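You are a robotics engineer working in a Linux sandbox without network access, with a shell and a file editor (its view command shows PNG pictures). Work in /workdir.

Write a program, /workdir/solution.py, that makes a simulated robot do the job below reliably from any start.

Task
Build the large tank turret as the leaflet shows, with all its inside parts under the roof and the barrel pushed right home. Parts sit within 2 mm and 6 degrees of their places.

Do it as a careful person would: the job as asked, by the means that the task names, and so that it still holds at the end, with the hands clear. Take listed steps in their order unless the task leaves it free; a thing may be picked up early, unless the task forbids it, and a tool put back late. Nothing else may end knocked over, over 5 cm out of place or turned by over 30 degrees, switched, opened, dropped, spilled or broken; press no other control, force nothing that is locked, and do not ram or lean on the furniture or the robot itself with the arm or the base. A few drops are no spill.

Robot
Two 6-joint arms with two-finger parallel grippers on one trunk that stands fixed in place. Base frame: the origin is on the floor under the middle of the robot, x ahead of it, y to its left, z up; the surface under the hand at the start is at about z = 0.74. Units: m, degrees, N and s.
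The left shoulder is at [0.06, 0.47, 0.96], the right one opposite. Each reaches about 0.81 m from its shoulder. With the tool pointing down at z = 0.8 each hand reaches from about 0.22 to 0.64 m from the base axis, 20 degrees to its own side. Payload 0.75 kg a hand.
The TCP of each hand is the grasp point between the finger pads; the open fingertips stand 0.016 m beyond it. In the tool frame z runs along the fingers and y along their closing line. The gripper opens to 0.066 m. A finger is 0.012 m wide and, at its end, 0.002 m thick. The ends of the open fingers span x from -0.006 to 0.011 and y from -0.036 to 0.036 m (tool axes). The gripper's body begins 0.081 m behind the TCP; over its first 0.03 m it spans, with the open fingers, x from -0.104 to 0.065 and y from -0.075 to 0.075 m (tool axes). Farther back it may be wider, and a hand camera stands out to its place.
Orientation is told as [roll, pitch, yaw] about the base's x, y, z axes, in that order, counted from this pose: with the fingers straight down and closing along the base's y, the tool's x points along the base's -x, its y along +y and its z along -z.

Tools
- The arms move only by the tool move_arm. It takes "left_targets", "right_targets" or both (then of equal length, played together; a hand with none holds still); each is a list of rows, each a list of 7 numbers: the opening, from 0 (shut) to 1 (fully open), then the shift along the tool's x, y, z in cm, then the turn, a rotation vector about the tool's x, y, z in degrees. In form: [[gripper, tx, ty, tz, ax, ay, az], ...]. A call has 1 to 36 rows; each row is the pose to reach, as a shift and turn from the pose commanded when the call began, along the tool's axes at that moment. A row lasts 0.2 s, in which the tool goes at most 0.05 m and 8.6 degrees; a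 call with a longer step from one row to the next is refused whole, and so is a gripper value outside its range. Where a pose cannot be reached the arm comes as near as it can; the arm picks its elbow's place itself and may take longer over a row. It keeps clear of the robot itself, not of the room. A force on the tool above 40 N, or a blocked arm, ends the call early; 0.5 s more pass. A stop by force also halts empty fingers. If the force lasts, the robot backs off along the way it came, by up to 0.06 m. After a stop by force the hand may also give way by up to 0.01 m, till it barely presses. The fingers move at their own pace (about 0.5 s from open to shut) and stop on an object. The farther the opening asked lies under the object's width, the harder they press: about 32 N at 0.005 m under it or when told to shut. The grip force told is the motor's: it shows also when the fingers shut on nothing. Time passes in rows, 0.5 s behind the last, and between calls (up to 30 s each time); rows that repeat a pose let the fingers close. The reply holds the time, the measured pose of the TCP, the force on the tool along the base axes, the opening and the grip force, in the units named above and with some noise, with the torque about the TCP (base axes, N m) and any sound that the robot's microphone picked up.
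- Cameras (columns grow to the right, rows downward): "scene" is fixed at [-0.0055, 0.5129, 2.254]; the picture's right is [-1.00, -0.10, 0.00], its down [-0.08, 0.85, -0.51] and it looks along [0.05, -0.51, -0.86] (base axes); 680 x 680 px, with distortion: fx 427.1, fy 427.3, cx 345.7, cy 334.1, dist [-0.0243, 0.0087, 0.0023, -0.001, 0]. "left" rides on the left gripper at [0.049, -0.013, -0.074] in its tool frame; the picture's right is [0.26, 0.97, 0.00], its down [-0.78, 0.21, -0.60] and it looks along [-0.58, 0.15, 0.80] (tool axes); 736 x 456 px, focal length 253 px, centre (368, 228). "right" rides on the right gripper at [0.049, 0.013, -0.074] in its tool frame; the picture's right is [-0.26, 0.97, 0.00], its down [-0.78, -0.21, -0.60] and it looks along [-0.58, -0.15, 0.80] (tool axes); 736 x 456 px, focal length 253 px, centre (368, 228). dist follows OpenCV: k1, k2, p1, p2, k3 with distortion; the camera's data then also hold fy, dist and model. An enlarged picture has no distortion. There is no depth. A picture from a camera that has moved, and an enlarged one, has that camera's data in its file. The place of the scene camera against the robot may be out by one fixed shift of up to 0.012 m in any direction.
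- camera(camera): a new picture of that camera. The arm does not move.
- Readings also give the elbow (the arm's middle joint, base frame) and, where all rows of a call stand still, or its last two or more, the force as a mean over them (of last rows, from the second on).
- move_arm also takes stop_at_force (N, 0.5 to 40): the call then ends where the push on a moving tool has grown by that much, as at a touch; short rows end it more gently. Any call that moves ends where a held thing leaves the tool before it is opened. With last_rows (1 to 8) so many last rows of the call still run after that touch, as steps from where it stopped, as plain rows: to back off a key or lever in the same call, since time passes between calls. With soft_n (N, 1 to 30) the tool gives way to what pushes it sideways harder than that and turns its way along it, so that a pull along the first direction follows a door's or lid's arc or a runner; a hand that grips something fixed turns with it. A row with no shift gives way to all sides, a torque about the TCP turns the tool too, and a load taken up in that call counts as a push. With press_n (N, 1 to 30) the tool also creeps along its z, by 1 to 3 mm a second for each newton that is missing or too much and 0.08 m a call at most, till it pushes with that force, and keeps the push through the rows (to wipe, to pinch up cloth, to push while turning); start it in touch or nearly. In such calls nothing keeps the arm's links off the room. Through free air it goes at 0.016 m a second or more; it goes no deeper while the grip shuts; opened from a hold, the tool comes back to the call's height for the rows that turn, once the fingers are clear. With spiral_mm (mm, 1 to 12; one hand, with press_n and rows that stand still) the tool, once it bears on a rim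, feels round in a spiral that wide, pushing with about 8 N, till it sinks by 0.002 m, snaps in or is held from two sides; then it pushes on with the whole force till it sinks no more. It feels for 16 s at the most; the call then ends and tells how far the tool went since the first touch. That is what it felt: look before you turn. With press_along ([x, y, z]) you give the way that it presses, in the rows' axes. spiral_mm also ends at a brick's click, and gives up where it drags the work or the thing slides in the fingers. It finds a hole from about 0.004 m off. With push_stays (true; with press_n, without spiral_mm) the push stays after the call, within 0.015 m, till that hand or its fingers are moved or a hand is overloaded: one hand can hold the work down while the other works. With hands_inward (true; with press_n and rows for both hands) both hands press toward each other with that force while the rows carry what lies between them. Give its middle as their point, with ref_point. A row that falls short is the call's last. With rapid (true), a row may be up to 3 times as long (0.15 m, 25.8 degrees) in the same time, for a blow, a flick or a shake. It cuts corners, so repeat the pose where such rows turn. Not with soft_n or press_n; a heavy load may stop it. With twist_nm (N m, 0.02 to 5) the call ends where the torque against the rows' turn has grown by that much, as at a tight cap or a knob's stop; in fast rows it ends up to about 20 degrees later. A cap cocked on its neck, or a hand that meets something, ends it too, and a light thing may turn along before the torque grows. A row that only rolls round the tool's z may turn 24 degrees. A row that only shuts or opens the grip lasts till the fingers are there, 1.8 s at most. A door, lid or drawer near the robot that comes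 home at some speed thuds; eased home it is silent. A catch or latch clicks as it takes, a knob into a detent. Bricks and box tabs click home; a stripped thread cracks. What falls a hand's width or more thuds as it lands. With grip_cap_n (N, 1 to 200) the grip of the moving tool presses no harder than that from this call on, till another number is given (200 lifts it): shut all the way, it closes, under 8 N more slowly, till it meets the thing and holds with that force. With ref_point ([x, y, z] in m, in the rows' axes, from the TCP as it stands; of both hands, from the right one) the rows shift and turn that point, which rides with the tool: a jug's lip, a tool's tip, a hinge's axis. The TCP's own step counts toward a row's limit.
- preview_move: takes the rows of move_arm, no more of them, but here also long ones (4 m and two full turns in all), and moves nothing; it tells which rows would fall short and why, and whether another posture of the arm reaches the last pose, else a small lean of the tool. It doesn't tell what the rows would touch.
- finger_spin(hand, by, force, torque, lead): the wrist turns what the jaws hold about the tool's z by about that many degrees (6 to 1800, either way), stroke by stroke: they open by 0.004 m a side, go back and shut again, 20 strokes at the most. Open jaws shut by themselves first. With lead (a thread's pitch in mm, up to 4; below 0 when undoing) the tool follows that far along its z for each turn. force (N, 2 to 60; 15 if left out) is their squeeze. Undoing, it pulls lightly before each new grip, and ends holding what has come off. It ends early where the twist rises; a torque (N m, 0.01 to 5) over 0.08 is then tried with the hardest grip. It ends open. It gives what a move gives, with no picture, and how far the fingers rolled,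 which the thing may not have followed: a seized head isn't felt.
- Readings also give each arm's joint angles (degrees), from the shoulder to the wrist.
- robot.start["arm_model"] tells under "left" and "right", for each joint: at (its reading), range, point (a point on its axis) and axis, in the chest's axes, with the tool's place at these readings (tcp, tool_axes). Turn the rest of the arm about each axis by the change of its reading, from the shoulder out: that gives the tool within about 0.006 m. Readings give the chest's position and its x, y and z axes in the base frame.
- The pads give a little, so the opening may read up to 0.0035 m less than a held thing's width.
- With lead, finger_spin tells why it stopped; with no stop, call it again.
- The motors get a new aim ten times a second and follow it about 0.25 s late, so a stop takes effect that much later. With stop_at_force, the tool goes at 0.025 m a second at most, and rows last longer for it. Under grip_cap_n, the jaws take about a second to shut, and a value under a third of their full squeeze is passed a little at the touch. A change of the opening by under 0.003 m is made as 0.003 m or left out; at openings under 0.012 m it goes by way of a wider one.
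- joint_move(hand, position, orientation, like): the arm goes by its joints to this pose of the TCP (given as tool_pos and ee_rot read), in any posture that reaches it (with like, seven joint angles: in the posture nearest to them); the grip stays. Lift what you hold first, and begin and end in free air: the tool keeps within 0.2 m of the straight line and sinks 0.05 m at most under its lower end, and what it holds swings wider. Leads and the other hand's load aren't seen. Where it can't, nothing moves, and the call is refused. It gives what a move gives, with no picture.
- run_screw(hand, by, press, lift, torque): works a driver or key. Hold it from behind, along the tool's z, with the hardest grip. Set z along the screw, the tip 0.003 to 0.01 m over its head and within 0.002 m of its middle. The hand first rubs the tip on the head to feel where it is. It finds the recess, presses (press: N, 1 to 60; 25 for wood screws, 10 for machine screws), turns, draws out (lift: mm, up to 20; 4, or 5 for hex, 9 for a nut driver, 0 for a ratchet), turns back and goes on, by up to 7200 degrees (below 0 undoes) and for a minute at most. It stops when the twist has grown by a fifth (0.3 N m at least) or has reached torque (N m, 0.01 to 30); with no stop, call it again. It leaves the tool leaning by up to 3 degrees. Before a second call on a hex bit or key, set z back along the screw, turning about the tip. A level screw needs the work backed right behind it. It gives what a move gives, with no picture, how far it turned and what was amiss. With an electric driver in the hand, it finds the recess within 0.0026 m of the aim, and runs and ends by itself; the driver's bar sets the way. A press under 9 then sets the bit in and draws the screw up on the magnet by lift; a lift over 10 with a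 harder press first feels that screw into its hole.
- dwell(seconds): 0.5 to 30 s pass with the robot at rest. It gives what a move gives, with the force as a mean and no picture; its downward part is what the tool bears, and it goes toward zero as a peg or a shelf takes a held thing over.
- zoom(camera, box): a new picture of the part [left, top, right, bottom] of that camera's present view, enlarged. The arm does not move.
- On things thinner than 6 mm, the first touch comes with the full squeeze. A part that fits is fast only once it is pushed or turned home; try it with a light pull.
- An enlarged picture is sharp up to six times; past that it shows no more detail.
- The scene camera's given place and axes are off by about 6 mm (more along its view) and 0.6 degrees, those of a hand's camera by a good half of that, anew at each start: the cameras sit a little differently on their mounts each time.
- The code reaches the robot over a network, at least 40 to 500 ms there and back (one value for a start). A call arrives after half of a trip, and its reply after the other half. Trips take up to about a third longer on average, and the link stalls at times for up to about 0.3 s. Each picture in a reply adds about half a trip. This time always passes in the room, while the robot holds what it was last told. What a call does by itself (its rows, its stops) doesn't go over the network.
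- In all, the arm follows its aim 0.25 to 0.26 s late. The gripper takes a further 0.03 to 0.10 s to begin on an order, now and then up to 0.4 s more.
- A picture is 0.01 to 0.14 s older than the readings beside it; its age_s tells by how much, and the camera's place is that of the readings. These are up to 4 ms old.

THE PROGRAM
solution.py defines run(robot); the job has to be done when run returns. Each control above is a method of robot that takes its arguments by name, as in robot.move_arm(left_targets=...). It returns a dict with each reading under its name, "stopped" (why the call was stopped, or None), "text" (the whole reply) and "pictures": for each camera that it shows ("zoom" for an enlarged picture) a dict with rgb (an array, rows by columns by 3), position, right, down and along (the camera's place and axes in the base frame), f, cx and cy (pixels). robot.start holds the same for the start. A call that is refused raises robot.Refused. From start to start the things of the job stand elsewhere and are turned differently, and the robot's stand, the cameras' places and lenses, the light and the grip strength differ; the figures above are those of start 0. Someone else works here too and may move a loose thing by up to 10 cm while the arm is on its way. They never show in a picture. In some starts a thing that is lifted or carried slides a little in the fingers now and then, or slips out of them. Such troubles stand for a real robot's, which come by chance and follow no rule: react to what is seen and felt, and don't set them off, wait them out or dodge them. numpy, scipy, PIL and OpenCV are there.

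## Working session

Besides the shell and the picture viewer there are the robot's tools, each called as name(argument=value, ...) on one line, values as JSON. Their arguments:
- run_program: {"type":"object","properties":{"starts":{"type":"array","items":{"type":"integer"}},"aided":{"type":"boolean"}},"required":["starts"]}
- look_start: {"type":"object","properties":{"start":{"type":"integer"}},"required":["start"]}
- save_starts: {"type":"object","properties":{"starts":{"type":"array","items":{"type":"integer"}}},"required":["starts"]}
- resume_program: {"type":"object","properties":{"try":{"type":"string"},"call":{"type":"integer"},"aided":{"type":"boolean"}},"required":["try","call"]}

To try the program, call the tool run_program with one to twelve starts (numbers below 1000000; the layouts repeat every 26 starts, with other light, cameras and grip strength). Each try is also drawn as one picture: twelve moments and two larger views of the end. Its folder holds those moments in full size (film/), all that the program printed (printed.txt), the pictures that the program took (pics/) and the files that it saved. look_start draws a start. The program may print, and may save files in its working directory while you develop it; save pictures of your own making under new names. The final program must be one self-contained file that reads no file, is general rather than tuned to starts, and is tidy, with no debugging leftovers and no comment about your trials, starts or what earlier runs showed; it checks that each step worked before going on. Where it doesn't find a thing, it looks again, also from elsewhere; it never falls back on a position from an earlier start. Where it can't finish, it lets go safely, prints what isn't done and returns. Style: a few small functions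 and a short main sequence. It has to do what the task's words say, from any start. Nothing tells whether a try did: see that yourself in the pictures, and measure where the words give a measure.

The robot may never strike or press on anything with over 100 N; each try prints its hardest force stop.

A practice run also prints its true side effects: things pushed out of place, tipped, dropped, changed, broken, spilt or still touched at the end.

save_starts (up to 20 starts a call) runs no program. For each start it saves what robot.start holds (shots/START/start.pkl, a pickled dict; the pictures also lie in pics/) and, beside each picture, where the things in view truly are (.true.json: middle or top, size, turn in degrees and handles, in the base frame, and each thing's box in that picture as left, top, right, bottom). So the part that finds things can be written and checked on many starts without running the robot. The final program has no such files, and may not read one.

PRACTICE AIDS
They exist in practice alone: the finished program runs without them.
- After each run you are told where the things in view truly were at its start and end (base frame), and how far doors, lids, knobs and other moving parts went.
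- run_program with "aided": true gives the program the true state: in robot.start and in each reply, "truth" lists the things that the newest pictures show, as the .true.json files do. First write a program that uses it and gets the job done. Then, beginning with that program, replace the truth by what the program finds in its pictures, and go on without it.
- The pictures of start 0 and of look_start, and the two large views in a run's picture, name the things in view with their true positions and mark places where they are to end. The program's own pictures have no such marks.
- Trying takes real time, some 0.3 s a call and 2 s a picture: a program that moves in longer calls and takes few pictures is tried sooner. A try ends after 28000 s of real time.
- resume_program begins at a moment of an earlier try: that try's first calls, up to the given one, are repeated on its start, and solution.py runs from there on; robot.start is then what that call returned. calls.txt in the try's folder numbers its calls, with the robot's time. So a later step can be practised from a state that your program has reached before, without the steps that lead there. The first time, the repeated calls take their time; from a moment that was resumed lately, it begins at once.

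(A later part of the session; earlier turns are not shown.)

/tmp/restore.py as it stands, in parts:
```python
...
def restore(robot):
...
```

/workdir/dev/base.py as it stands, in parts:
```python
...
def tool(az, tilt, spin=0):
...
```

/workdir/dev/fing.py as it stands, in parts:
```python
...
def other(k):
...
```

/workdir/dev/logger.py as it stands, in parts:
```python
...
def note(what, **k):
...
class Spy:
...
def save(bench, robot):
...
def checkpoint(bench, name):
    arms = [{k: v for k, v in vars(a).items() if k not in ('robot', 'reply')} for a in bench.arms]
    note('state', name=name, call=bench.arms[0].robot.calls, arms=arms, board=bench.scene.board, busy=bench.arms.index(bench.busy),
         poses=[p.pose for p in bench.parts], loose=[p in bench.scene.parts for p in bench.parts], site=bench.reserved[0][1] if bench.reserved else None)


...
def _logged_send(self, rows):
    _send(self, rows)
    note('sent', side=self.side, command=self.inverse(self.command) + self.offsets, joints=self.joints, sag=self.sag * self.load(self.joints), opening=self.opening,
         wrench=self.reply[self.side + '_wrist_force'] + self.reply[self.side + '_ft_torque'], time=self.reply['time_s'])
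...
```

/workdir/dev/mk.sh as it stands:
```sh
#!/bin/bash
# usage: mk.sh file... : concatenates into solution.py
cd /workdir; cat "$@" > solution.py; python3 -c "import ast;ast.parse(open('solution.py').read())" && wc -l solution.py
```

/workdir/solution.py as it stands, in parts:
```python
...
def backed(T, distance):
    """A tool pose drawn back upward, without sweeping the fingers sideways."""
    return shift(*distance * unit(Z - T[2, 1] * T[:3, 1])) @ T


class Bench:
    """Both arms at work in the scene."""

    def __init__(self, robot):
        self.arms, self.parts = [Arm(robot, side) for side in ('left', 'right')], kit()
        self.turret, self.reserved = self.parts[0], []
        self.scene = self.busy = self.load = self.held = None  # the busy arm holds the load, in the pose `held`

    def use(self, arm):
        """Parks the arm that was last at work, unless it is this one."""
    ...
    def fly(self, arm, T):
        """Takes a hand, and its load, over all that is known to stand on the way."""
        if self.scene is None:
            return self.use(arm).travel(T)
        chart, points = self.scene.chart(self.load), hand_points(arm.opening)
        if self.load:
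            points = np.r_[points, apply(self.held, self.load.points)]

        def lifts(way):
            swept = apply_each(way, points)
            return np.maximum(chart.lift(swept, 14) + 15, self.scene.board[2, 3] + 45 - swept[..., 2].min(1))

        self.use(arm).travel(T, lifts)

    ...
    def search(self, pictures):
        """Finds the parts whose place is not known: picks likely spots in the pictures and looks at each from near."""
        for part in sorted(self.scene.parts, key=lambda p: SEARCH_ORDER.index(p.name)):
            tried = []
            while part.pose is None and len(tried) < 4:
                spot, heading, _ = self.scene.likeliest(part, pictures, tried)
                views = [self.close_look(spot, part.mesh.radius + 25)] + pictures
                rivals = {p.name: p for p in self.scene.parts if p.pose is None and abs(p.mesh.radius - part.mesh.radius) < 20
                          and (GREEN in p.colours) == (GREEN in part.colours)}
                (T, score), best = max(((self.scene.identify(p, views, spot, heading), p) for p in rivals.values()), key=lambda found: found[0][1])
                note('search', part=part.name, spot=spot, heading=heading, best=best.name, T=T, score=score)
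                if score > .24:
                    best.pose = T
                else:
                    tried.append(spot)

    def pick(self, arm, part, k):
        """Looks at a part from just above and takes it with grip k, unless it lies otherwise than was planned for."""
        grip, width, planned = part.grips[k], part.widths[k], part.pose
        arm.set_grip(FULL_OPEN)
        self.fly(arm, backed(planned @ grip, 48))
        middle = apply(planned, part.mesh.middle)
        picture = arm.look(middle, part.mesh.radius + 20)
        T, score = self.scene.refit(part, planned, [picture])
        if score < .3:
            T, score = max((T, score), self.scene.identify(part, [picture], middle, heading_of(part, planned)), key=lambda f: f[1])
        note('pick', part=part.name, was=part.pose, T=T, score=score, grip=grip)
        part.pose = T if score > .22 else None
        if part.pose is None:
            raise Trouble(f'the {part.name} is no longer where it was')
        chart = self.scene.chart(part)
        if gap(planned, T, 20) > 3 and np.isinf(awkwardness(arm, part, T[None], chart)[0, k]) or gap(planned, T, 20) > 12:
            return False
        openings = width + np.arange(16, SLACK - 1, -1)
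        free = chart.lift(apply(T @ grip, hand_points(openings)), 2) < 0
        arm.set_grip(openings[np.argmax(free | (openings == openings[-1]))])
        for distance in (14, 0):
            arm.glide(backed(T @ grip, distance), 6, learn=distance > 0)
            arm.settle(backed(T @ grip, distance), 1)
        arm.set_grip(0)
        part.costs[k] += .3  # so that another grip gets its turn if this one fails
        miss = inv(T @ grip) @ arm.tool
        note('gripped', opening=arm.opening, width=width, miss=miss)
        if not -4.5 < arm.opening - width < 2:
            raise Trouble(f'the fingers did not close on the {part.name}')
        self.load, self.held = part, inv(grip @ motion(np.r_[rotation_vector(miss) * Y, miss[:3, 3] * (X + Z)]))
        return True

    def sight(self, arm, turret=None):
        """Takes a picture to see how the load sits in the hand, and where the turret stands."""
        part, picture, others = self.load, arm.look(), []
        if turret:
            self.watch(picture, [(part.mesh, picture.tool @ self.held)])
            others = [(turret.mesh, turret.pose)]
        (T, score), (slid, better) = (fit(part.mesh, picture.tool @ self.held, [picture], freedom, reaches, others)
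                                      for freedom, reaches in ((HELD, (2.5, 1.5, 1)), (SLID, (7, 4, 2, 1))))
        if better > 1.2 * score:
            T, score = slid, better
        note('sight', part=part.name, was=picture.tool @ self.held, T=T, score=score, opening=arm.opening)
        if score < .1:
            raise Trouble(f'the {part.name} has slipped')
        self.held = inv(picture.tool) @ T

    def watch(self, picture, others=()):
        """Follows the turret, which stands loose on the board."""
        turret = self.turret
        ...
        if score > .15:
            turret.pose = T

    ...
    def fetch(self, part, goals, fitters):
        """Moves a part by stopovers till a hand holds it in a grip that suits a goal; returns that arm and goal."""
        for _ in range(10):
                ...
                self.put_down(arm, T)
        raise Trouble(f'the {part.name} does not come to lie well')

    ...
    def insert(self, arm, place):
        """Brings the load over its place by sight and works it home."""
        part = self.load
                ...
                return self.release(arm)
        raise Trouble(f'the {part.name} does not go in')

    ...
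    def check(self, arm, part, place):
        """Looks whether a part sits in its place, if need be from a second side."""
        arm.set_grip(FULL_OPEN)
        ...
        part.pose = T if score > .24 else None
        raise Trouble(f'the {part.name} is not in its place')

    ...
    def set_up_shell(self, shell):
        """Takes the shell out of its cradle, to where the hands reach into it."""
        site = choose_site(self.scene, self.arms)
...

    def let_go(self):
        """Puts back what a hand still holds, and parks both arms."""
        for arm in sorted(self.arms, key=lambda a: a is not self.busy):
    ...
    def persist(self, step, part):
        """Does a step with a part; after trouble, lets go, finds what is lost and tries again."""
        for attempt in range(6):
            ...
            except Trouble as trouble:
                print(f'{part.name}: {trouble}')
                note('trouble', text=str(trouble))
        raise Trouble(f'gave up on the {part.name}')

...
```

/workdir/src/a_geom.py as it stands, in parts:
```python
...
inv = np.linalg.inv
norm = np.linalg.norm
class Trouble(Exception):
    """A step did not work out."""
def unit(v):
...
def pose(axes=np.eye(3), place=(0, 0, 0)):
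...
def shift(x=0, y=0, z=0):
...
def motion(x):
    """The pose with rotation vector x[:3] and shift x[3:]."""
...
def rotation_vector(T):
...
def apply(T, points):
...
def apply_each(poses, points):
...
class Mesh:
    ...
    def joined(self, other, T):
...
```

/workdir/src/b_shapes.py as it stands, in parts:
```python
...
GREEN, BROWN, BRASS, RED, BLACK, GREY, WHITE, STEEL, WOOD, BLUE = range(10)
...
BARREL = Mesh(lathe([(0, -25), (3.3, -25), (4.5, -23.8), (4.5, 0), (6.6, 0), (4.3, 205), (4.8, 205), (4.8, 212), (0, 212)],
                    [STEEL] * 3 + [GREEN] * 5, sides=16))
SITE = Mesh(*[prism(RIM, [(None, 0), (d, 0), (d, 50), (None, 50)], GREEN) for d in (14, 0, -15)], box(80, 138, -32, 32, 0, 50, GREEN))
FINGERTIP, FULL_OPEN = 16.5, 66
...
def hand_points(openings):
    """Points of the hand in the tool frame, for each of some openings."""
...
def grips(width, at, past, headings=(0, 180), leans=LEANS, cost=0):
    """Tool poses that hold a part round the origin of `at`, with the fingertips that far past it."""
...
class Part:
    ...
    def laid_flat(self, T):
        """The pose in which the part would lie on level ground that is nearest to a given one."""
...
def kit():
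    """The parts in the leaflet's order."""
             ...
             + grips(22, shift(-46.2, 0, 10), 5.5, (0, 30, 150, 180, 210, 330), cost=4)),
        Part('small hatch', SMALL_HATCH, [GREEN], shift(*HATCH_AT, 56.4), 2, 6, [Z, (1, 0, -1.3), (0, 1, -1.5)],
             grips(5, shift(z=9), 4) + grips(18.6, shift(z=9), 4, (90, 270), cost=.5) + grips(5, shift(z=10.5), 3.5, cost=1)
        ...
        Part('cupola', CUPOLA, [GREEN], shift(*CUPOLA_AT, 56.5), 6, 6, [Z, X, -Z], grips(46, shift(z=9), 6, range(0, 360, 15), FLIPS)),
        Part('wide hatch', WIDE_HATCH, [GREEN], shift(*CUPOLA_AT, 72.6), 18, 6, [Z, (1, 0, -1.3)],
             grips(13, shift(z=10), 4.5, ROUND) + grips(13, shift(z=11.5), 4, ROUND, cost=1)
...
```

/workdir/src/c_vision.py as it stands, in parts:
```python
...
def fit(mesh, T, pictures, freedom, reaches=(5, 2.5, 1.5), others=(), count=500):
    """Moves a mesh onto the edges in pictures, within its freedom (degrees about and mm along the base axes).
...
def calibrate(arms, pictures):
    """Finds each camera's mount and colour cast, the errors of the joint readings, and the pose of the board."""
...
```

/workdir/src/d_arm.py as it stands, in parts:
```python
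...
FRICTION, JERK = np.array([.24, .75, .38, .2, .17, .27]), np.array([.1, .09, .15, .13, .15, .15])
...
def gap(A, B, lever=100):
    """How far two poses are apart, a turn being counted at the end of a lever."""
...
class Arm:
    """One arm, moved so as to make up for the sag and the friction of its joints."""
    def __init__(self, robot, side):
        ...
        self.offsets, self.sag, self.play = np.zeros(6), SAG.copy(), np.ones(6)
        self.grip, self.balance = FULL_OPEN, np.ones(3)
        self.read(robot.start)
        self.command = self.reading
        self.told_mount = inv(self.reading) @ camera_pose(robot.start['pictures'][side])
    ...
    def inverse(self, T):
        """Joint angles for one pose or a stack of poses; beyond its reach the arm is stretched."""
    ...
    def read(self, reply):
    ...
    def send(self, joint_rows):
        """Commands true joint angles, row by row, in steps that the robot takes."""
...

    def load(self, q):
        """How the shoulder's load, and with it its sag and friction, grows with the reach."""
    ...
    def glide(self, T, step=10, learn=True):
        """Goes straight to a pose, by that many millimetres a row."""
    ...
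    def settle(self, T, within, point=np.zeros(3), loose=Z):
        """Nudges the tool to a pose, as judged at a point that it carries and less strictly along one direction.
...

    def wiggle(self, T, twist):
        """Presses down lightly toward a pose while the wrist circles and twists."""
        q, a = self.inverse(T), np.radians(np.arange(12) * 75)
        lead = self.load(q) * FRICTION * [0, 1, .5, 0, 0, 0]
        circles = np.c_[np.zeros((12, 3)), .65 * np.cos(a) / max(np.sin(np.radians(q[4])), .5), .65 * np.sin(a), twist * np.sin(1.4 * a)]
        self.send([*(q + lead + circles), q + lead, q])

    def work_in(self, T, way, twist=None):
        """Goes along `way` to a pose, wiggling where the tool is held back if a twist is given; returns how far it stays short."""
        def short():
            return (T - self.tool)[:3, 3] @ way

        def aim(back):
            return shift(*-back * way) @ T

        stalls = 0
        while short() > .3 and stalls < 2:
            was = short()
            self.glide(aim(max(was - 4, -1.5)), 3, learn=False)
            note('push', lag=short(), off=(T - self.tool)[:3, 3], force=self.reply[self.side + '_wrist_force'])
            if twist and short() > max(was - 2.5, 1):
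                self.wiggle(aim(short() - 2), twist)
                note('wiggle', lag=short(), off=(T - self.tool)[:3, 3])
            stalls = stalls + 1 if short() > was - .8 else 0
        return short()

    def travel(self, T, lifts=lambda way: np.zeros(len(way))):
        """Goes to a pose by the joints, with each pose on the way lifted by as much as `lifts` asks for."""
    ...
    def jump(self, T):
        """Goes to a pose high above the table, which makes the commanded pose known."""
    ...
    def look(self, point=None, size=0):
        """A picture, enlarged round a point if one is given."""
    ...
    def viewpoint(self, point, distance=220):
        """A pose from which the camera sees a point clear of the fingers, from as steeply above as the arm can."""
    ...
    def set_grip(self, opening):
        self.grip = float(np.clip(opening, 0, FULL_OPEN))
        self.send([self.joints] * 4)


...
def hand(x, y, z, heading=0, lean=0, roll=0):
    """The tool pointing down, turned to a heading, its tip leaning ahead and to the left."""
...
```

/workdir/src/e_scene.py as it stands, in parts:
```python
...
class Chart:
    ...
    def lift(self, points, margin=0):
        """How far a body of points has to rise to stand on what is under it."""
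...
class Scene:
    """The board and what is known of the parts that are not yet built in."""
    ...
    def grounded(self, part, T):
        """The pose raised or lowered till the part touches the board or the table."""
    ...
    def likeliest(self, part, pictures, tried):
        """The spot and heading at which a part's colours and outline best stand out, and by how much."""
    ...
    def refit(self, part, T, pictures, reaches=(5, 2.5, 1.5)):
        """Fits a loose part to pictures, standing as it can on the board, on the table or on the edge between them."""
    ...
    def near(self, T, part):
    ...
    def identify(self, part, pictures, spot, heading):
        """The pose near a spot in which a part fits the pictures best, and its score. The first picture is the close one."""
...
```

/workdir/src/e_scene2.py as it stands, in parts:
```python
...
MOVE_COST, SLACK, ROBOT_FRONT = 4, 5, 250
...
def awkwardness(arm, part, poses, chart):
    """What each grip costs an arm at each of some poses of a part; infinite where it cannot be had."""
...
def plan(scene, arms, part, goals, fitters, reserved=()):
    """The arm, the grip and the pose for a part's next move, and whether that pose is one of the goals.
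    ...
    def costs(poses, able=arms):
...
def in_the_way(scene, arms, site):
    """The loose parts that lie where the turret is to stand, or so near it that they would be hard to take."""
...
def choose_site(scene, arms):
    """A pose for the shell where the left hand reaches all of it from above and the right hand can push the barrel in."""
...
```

```bash
cd /workdir && cat > src/f_bench.py <<'E'


# ---------------------------------------------------------------- the work

# Poses of the left hand (mirrored for the right) that show the table: x, y, z, heading, lean, roll. The first is the parking pose.
SURVEY = [(260, 380, 970, 0, 0, 0), (400, 340, 970, 0, 12, 0), (480, 300, 970, -10, 26, 0), (460, 100, 970, 0, 25, 0),
          (290, 110, 970, -10, 0, 0), (400, 130, 900, -90, 5, -15), (400, 260, 900, 70, 0, 15)]
SEARCH_ORDER = ['roof', 'shell', 'barrel', 'cupola', 'wide hatch', 'mantlet', 'small hatch', 'breech', 'seat', 'rack', 'radio']
BACKING = hand(-92.5, 0, 26, 0, 20) @ shift(1.4, 0, -FINGERTIP)
HELD, SLID = np.array([.2, .2, .3, .3, .3, .2]), np.array([9, 9, 9, 4, 4, 4])


def survey_poses(arm):
    return [hand(x, y * arm.sign, z, heading * arm.sign, lean, roll * arm.sign) for x, y, z, heading, lean, roll in SURVEY]


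def heading_of(part, T):
    R = T @ inv(part.rests[0])
    return np.degrees(np.arctan2(R[1, 0], R[0, 0]))


def backed(T, distance):
    """A tool pose drawn back upward, without sweeping the fingers sideways."""
    return shift(*distance * unit(Z - T[2, 1] * T[:3, 1])) @ T


class Bench:
    """Both arms at work in the scene."""

    def __init__(self, robot):
        self.arms, self.parts = [Arm(robot, side) for side in ('left', 'right')], kit()
        self.turret, self.reserved = self.parts[0], []
        self.scene = self.busy = None

    def fly(self, arm, T):
        """Takes a hand, and its load, over all that is known to stand on the way."""
        if self.scene is None:
            return arm.travel(T)
        chart, points = self.scene.chart(arm.load), hand_points(arm.opening)
        if arm.load:
            points = np.r_[points, apply(arm.held, arm.load.points)]

        def lifts(way):
            swept = apply_each(way, points)
            return np.maximum(chart.lift(swept, 14) + 15, self.scene.board[2, 3] + 45 - swept[..., 2].min(1))

        arm.travel(T, lifts)

    def park(self, arm):
        self.fly(arm, survey_poses(arm)[0])

    def use(self, arm):
        """Opens a hand for work, and parks the other one."""
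        if self.busy not in (arm, None):
            self.park(self.busy)
        self.busy = arm
        arm.set_grip(FULL_OPEN)

    def survey(self):
        pictures = []
        for arm in self.arms:
            self.use(arm)
            for T in survey_poses(arm):
                self.fly(arm, T)
                pictures.append(arm.look())
        return pictures

    def begin(self):
        for arm in self.arms:
            arm.jump(survey_poses(arm)[0])
        pictures = self.survey()
        self.scene = Scene(calibrate(self.arms, pictures), self.parts)
        self.search(pictures)

    def close_look(self, point, size):
        arm = min(self.arms, key=lambda a: norm(point - a.shoulder) - 30 * (a is self.busy))
        self.use(arm)
        self.fly(arm, arm.viewpoint(point))
        return arm.look(point, size)

    def search(self, pictures):
        """Finds the parts whose place is not known: picks likely spots in the pictures and looks at each from near."""
        for part in sorted(self.scene.parts, key=lambda p: SEARCH_ORDER.index(p.name)):
            tried = []
            while part.pose is None and len(tried) < 4:
                spot, heading, _ = self.scene.likeliest(part, pictures, tried)
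                views = [self.close_look(spot, part.mesh.radius + 25)] + pictures
                rivals = {p.name: p for p in self.scene.parts if p.pose is None and abs(p.mesh.radius - part.mesh.radius) < 20
                          and (GREEN in p.colours) == (GREEN in part.colours)}
                (T, score), best = max(((self.scene.identify(p, views, spot, heading), p) for p in rivals.values()), key=lambda found: found[0][1])
                note('search', part=part.name, spot=spot, heading=heading, best=best.name, T=T, score=score)
                if score > .24:
                    best.pose = T
                else:
                    tried.append(spot)

    def pick(self, arm, part, k):
        """Looks at a part from just above and takes it with grip k, unless it lies otherwise than was planned for."""
        grip, width, planned = part.grips[k], part.widths[k], part.pose
        self.use(arm)
        self.fly(arm, backed(planned @ grip, 48))
        middle = apply(planned, part.mesh.middle)
        picture = arm.look(middle, part.mesh.radius + 20)
        T, score = self.scene.refit(part, planned, [picture])
        if score < .3:
            T, score = max((T, score), self.scene.identify(part, [picture], middle, heading_of(part, planned)), key=lambda f: f[1])
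        note('pick', part=part.name, was=part.pose, T=T, score=score, grip=grip)
        part.pose = T if score > .22 else None
        if part.pose is None:
            raise Trouble(f'the {part.name} is no longer where it was')
        chart = self.scene.chart(part)
        if gap(planned, T, 20) > (3 if np.isinf(awkwardness(arm, part, T[None], chart)[0, k]) else 12):
            return False
        openings = width + np.arange(16, SLACK - 1, -1)
        free = chart.lift(apply(T @ grip, hand_points(openings)), 2) < 0
        arm.set_grip(openings[np.argmax(free | (openings == openings[-1]))])
        for distance in (14, 0):
            arm.glide(backed(T @ grip, distance), 6, learn=distance > 0)
            arm.settle(backed(T @ grip, distance), 1)
        arm.set_grip(0)
        miss = inv(T @ grip) @ arm.tool
        note('gripped', opening=arm.opening, width=width, miss=miss)
        if not -4.5 < arm.opening - width < 2:
            part.costs[k] += 1
            raise Trouble(f'the fingers did not close on the {part.name}')
        arm.load, arm.held = part, inv(grip @ motion(np.r_[rotation_vector(miss) * Y, miss[:3, 3] * (X + Z)]))
        return True

    def sight(self, arm, turret=None):
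        """Takes a picture to see how the load sits in the hand, and where the turret stands."""
        part, picture, others = arm.load, arm.look(), []
        if turret:
            self.watch(picture, [(part.mesh, picture.tool @ arm.held)])
            others = [(turret.mesh, turret.pose)]
        (T, score), (slid, better) = (fit(part.mesh, picture.tool @ arm.held, [picture], freedom, reaches, others)
                                      for freedom, reaches in ((HELD, (2.5, 1.5, 1)), (SLID, (7, 4, 2, 1))))
        if better > 1.2 * score:
            T, score = slid, better
        note('sight', part=part.name, was=picture.tool @ arm.held, T=T, score=score, opening=arm.opening)
        if score < .1:
            raise Trouble(f'the {part.name} has slipped')
        arm.held = inv(picture.tool) @ T

    def watch(self, picture, others=()):
        """Follows the turret, which stands loose on the board."""
        turret = self.turret
        start = self.scene.grounded(turret, turret.laid_flat(turret.pose))
        T, score = fit(turret.mesh, start, [picture], [.3, .3, 2, 3, 3, .7], (5, 2.5, 1.2), others, 1200)
        note('watch', was=turret.pose, T=T, score=score)
        if score > .15:
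            turret.pose = T

    def release(self, arm):
        arm.load.pose, arm.load = arm.tool @ arm.held, None
        arm.set_grip(arm.opening + SLACK + 2.5)
        arm.glide(backed(arm.tool, 12), 3, learn=False)
        arm.glide(backed(arm.tool, 40))

    def put_down(self, arm, T, look=True):
        self.fly(arm, shift(z=12) @ T @ inv(arm.held))
        if look:
            self.sight(arm)
        arm.glide(shift(z=4) @ T @ inv(arm.held), 4)
        arm.settle(shift(z=4) @ T @ inv(arm.held), 1)
        arm.work_in(T @ inv(arm.held))
        self.release(arm)

    def fetch(self, part, goals, fitters):
        """Moves a part by stopovers till a hand holds it in a grip that suits a goal; returns that arm and goal."""
        for _ in range(10):
            arm, k, T, final = plan(self.scene, self.arms, part, goals, fitters, self.reserved)
            if self.pick(arm, part, k):
                if final:
                    return arm, T
                self.put_down(arm, T)
        raise Trouble(f'the {part.name} does not come to lie well')

    def aim(self, arm, place, back):
        """The tool's pose with its load that far short of a place in the turret."""
        return self.turret.pose @ place @ shift(z=back) @ inv(arm.held)

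    def insert(self, arm, place):
        """Brings the load over its place by sight and works it home."""
        part = arm.load
        high = max(part.sink + 12, 60 - place[2, 3])
        self.fly(arm, self.aim(arm, place, high))
        self.sight(arm, self.turret)
        arm.settle(self.aim(arm, place, high), 1)
        for _ in range(5):
            arm.glide(self.aim(arm, place, part.sink + 3), 5)
            self.sight(arm, self.turret)
            arm.settle(self.aim(arm, place, part.sink + 2), .6, arm.held[:3, 3])
            short = arm.work_in(self.aim(arm, place, 0), min(2, 70 / part.mesh.radius))
            note('insert', part=part.name, short=short)
            if short < 2.2:
                return self.release(arm)
        raise Trouble(f'the {part.name} does not go in')

    def back_up(self, arm):
        """Sets the fingertips of a hand against the turret's rear wall."""
        arm.set_grip(22)
        self.fly(arm, self.turret.pose @ shift(-8, 0, 45) @ BACKING)
        self.watch(arm.look())
        arm.glide(self.turret.pose @ shift(-6) @ BACKING, 6)
        arm.glide(self.turret.pose @ BACKING, 2)
        arm.settle(self.turret.pose @ BACKING, 1)

    def shove(self, arm, other, place):
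        """Pushes the barrel in till the other hand has given way; returns how far it stays short."""
        rest, back, given, way = other.tool, arm.load.sink, 0, -self.turret.pose[:3, 0]
        while given < 9 and back > -25:
            back -= 4
            T = shift(z=-1.5 * (back < 5)) @ self.aim(arm, place, back)  # a little low, to keep the mantlet down
            arm.glide(T, 2, learn=False)
            if given > 1.5:
                arm.wiggle(T, .7)
            other.read(arm.reply)
            given = (other.tool - rest)[:3, 3] @ way
            note('shove', back=back, given=given, short=back + given + (T - arm.tool)[:3, 3] @ way, off=(arm.tool - T)[:3, 3])
        self.turret.pose = shift(*given * way) @ self.turret.pose
        return back + given + (T - arm.tool)[:3, 3] @ way

    def push_home(self, arm, place):
        """Slides the barrel into the mantlet, against the left hand."""
        left, sink = self.arms[0], arm.load.sink
        if gap(arm.tool, self.aim(arm, place, 10), 0) > 20:
            self.fly(arm, self.aim(arm, place, sink + 15))
        for _ in range(3):
            self.back_up(left)
            self.sight(arm, self.turret)
            arm.glide(self.aim(arm, place, sink + 5), 3)
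            self.sight(arm, self.turret)
            arm.settle(self.aim(arm, place, sink + 2), .7, apply(arm.held, -sink * Z), self.turret.pose[:3, 0])
            short = self.shove(arm, left, place)
            left.glide(self.turret.pose @ shift(-8) @ BACKING, 3, learn=False)
            self.park(left)
            if short < 4:
                return self.release(arm)
            arm.glide(self.aim(arm, place, sink + 15), 3, learn=False)
        raise Trouble('the barrel does not go in')

    def check(self, arm, part, place):
        """Looks whether a part sits in its place, if need be from a second side."""
        arm.set_grip(FULL_OPEN)
        pictures, turret = [arm.look()], self.turret
        self.watch(pictures[0], [(part.mesh, turret.pose @ place)])
        goal = turret.pose @ place
        for freedom in ([3, 3, 3, 1, 1, 1], SLID):
            T, score = fit(part.mesh, goal, pictures, freedom, (4, 2, 1.2), [(turret.mesh, turret.pose)])
            off = inv(goal) @ T
            note('check', part=part.name, was=goal, T=T, score=score)
            if score > .2 and norm(off[:3, 3]) < 2 and norm(rotation_vector(off)[:2 if part.turns > 6 else 3]) < 5:
                return
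            pictures.append(self.close_look(goal[:3, 3], part.mesh.radius + 25))
        part.pose = T if score > .24 else None
        raise Trouble(f'the {part.name} is not in its place')

    def build_in(self, part):
        goals = self.turret.pose @ part.places
        arm, T = self.fetch(part, goals, self.arms[1:] if part.mesh is BARREL else self.arms[:1])
        place = inv(self.turret.pose) @ T
        (self.push_home if part.mesh is BARREL else self.insert)(arm, place)
        self.check(arm, part, place)
        self.turret.mesh = self.turret.mesh.joined(part.mesh, place)
        self.scene.parts.remove(part)

    def set_up_shell(self, shell):
        """Takes the shell out of its cradle, to where the hands reach into it."""
        site = choose_site(self.scene, self.arms)
        self.reserved = [(SITE, site)]
        for part in in_the_way(self.scene, self.arms, site):
            self.put_down(*self.fetch(part, None, self.arms))
        self.put_down(*self.fetch(shell, site[None], self.arms))

    def let_go(self):
        """Puts back what a hand still holds, and parks both arms."""
        for arm in self.arms:
            if arm.load:
                arm.set_grip(0)
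                if arm.opening < 2:
                    arm.load.pose, arm.load = None, None
            if arm.grip == 0 and not arm.load:
                arm.set_grip(arm.opening + SLACK)
            self.park(arm)
            arm.jump(survey_poses(arm)[0])
            if arm.load:
                self.put_down(arm, arm.load.pose, look=False)
                self.park(arm)
        self.busy = None

    def persist(self, step, part):
        """Does a step with a part; after trouble, lets go, finds what is lost and tries again."""
        for attempt in range(6):
            try:
                if attempt:
                    self.let_go()
                for _ in range(2):
                    if part.pose is None:
                        self.search(self.survey())
                if part.pose is None:
                    break
                return step(part)
            except Trouble as trouble:
                print(f'{part.name}: {trouble}')
                note('trouble', text=str(trouble))
        raise Trouble(f'gave up on the {part.name}')
E
python3 - <<'E'
s=open('/workdir/src/d_arm.py').read()
s=s.replace("self.load(","self.strain(").replace("def load(","def strain(")
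s=s.replace("""        self.grip, self.balance = FULL_OPEN, np.ones(3)
""","""        self.grip, self.balance = FULL_OPEN, np.ones(3)
        self.load = self.held = None  # the part in the hand, and its pose in the tool frame
""")
a=s.index("    def wiggle"); b=s.index("    def travel")
s=s[:a]+'''    def wiggle(self, T, twist):
        """Presses lightly toward a pose while the wrist circles and twists."""
        q, a = self.inverse(T), np.radians(np.arange(12) * 75)
        lead = self.strain(q) * FRICTION * [0, 1, .5, 0, 0, 0]
        circles = np.c_[np.zeros((12, 3)), .65 * np.cos(a) / max(np.sin(np.radians(q[4])), .5), .65 * np.sin(a), twist * np.sin(1.4 * a)]
        self.send([*(q + lead + circles), q + lead, q])

    def work_in(self, T, twist=None):
        """Goes down to a pose, wiggling where the tool is held back if a twist is given; returns how far it stays short."""
        def short():
            return self.tool[2, 3] - T[2, 3]

        stalls = 0
        while short() > .3 and stalls < 2:
            was = short()
            self.glide(shift(z=max(was - 4, -1.5)) @ T, 3, learn=False)
            note('push', lag=short(), off=(T - self.tool)[:3, 3], force=self.reply[self.side + '_wrist_force'])
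            if twist and short() > max(was - 2.5, 1):
                self.wiggle(shift(z=short() - 2) @ T, twist)
                note('wiggle', lag=short(), off=(T - self.tool)[:3, 3])
            stalls = stalls + 1 if short() > was - .8 else 0
        return short()

'''+s[b:]
s=s.replace('''        self.grip = float(np.clip(opening, 0, FULL_OPEN))
        self.send([self.joints] * 4)
''','''        if min(opening, self.grip, self.opening + 2) < FULL_OPEN:
            self.grip = float(np.clip(opening, 0, FULL_OPEN))
            self.send([self.joints] * 4)
''')
open('/workdir/src/d_arm.py','w').write(s)
s=open('/workdir/dev/logger.py').read()
s=s.replace("self.load(","self.strain(").replace("if k not in ('robot', 'reply')","if k not in ('robot', 'reply', 'load')").replace("busy=bench.arms.index(bench.busy)","busy=bench.arms.index(bench.busy) if bench.busy else 0")
open('/workdir/dev/logger.py','w').write(s)
E
cat > dev/x_build.py <<'E'


def run(robot):
    bench = restore(robot) if 'restore' in globals() else Bench(Spy(robot))
    try:
        if not bench.scene:
            bench.begin()
            checkpoint(bench, 'shell')
        if not bench.reserved:
            bench.persist(bench.set_up_shell, bench.turret)
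        for part in bench.scene.parts[1:]:
            note('part', part=part.name, call=bench.arms[0].robot.calls); checkpoint(bench, part.name)
            bench.persist(bench.build_in, part)
        bench.let_go()
    except Trouble as trouble:
        print(trouble)
    finally:
        save(bench, robot)
    print([p.name for p in bench.scene.parts[1:]], round(time.process_time()))
E
dev/mk.sh src/*.py dev/logger.py dev/x_build.py; python3 dev/t_search.py runs/017_start5 runs/017_start22 2>&1 | tail -32; cat dev/t_search.py
```

```text
1347 solution.py
runs/017_start5 [ 0.76 -3.63  0.  ]
  roof        ->roof         0.44 true roof         d [-0.53  1.65 -0.72] tilt 0/0 yaw -118/-118.0
  shell       ->shell        0.43 true shell        d [-0.04  1.04 -0.84] tilt 0/0 yaw -90/-90.0
  barrel      ->barrel       0.73 true barrel       d [-0.53  0.16 -0.9 ] tilt 91/1 yaw 68/-171.0
  cupola      ->wide hatch   0.47 true wide hatch   d [-0.79 -0.47  0.45] tilt 0/0 yaw -1/-158.0
  cupola      ->cupola       0.44 true cupola       d [-1.06 -0.58 -1.07] tilt 0/0 yaw 48/172.0
  mantlet     ->mantlet      0.53 true mantlet      d [ 0.05  0.67 -1.13] tilt 16/16 yaw 120/121.0
  small hatch ->small hatch  0.46 true small hatch  d [-0.5   0.6  -0.58] tilt 25/25 yaw 30/31.0
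  breech      ->breech       0.50 true breech       d [0.53 1.05 0.02] tilt 0/0 yaw -109/-109.0
  seat        ->seat         0.52 true seat         d [ 0.3   0.73 -0.94] tilt 0/0 yaw -0/105.0
  seat        ->seat         0.16 true radio        d [ 1.43 -0.49 -3.83] tilt 79/0 yaw -156/24.0
  seat        ->seat         0.22 true seat         d [-1.04  0.8  -4.15] tilt 0/138 yaw 17/106.0
  rack        ->rack         0.36 true rack         d [-0.07  0.92 -0.4 ] tilt 90/90 yaw 133/8.0
  radio       ->radio        0.58 true radio        d [ 0.19  1.13 -0.1 ] tilt 0/0 yaw 24/24.0
runs/017_start22 [3.79 1.55 0.  ]
  roof        ->roof         0.30 true roof         d [-2.09  2.82 -0.06] tilt 0/0 yaw 53/52.0
  shell       ->shell        0.29 true shell        d [ 4.21  0.97 -0.46] tilt 0/0 yaw -90/-90.0
  barrel      ->barrel       0.77 true barrel       d [-0.17  0.81 -0.83] tilt 91/1 yaw 82/-92.0
  cupola      ->mantlet      0.67 true mantlet      d [ 0.83  0.25 -1.13] tilt 164/16 yaw 37/37.0
  cupola      ->wide hatch   0.57 true wide hatch   d [-0.22 -0.16 -0.26] tilt 0/0 yaw 0/-167.0
  cupola      ->cupola       0.44 true cupola       d [-0.23 -0.29 -0.6 ] tilt 0/0 yaw 31/48.0
  small hatch ->small hatch  0.53 true small hatch  d [ 0.93  0.24 -0.64] tilt 0/0 yaw -168/13.0
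  breech      ->breech       0.28 true breech       d [3.99 2.89 0.21] tilt 90/90 yaw 71/69.0
  seat        ->seat         0.49 true seat         d [ 0.13  0.52 -0.94] tilt 0/0 yaw -2/-89.0
  seat        ->seat         0.41 true seat         d [ 0.66  1.55 -0.32] tilt 1/0 yaw -1/-165.0
  rack        ->rack         0.22 true rack         d [ 1.56  2.64 -3.33] tilt 90/0 yaw 134/-131.0
  radio       ->radio        0.33 true radio        d [ 0.75  1.53 -2.06] tilt 9/0 yaw 171/-9.0
from env import *
K={p.name:p for p in kit()}
for f in sys.argv[1:]:
    arms,pics,notes,B=load_log(f); T=all_truth(pics[:14]); ims=[]
    off=B[:3,3]-1000*np.array([x for n,x in T if n=='board'][0]['centre']); off[2]=0
    print(f,off)
    for what,k,i in notes:
        if what!='search': continue
        part=K[k['best']]; c=apply(k['T'],part.mesh.middle)-off
        n,x=min([(n,x) for n,x in T if n in K],key=lambda t:norm(1000*np.array(t[1]['centre'])[:2]-c[:2]))
        tilt=np.degrees(np.arccos(k['T'][2,2])); yaw=np.degrees(np.arctan2(k['T'][1,0],k['T'][0,0]))
        print(f"  {k['part']:12s}->{k['best']:12s} {k['score']:.2f} true {n:12s} d {c-1000*np.array(x['centre'])} tilt {tilt:.0f}/{x['tilt']} yaw {yaw:.0f}/{x['yaw']}")
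        ims.append(cv2.resize(overlay(pics[i],[(part.mesh,k['T'])]),(490,304),interpolation=cv2.INTER_AREA))
    tile(ims,4)
```

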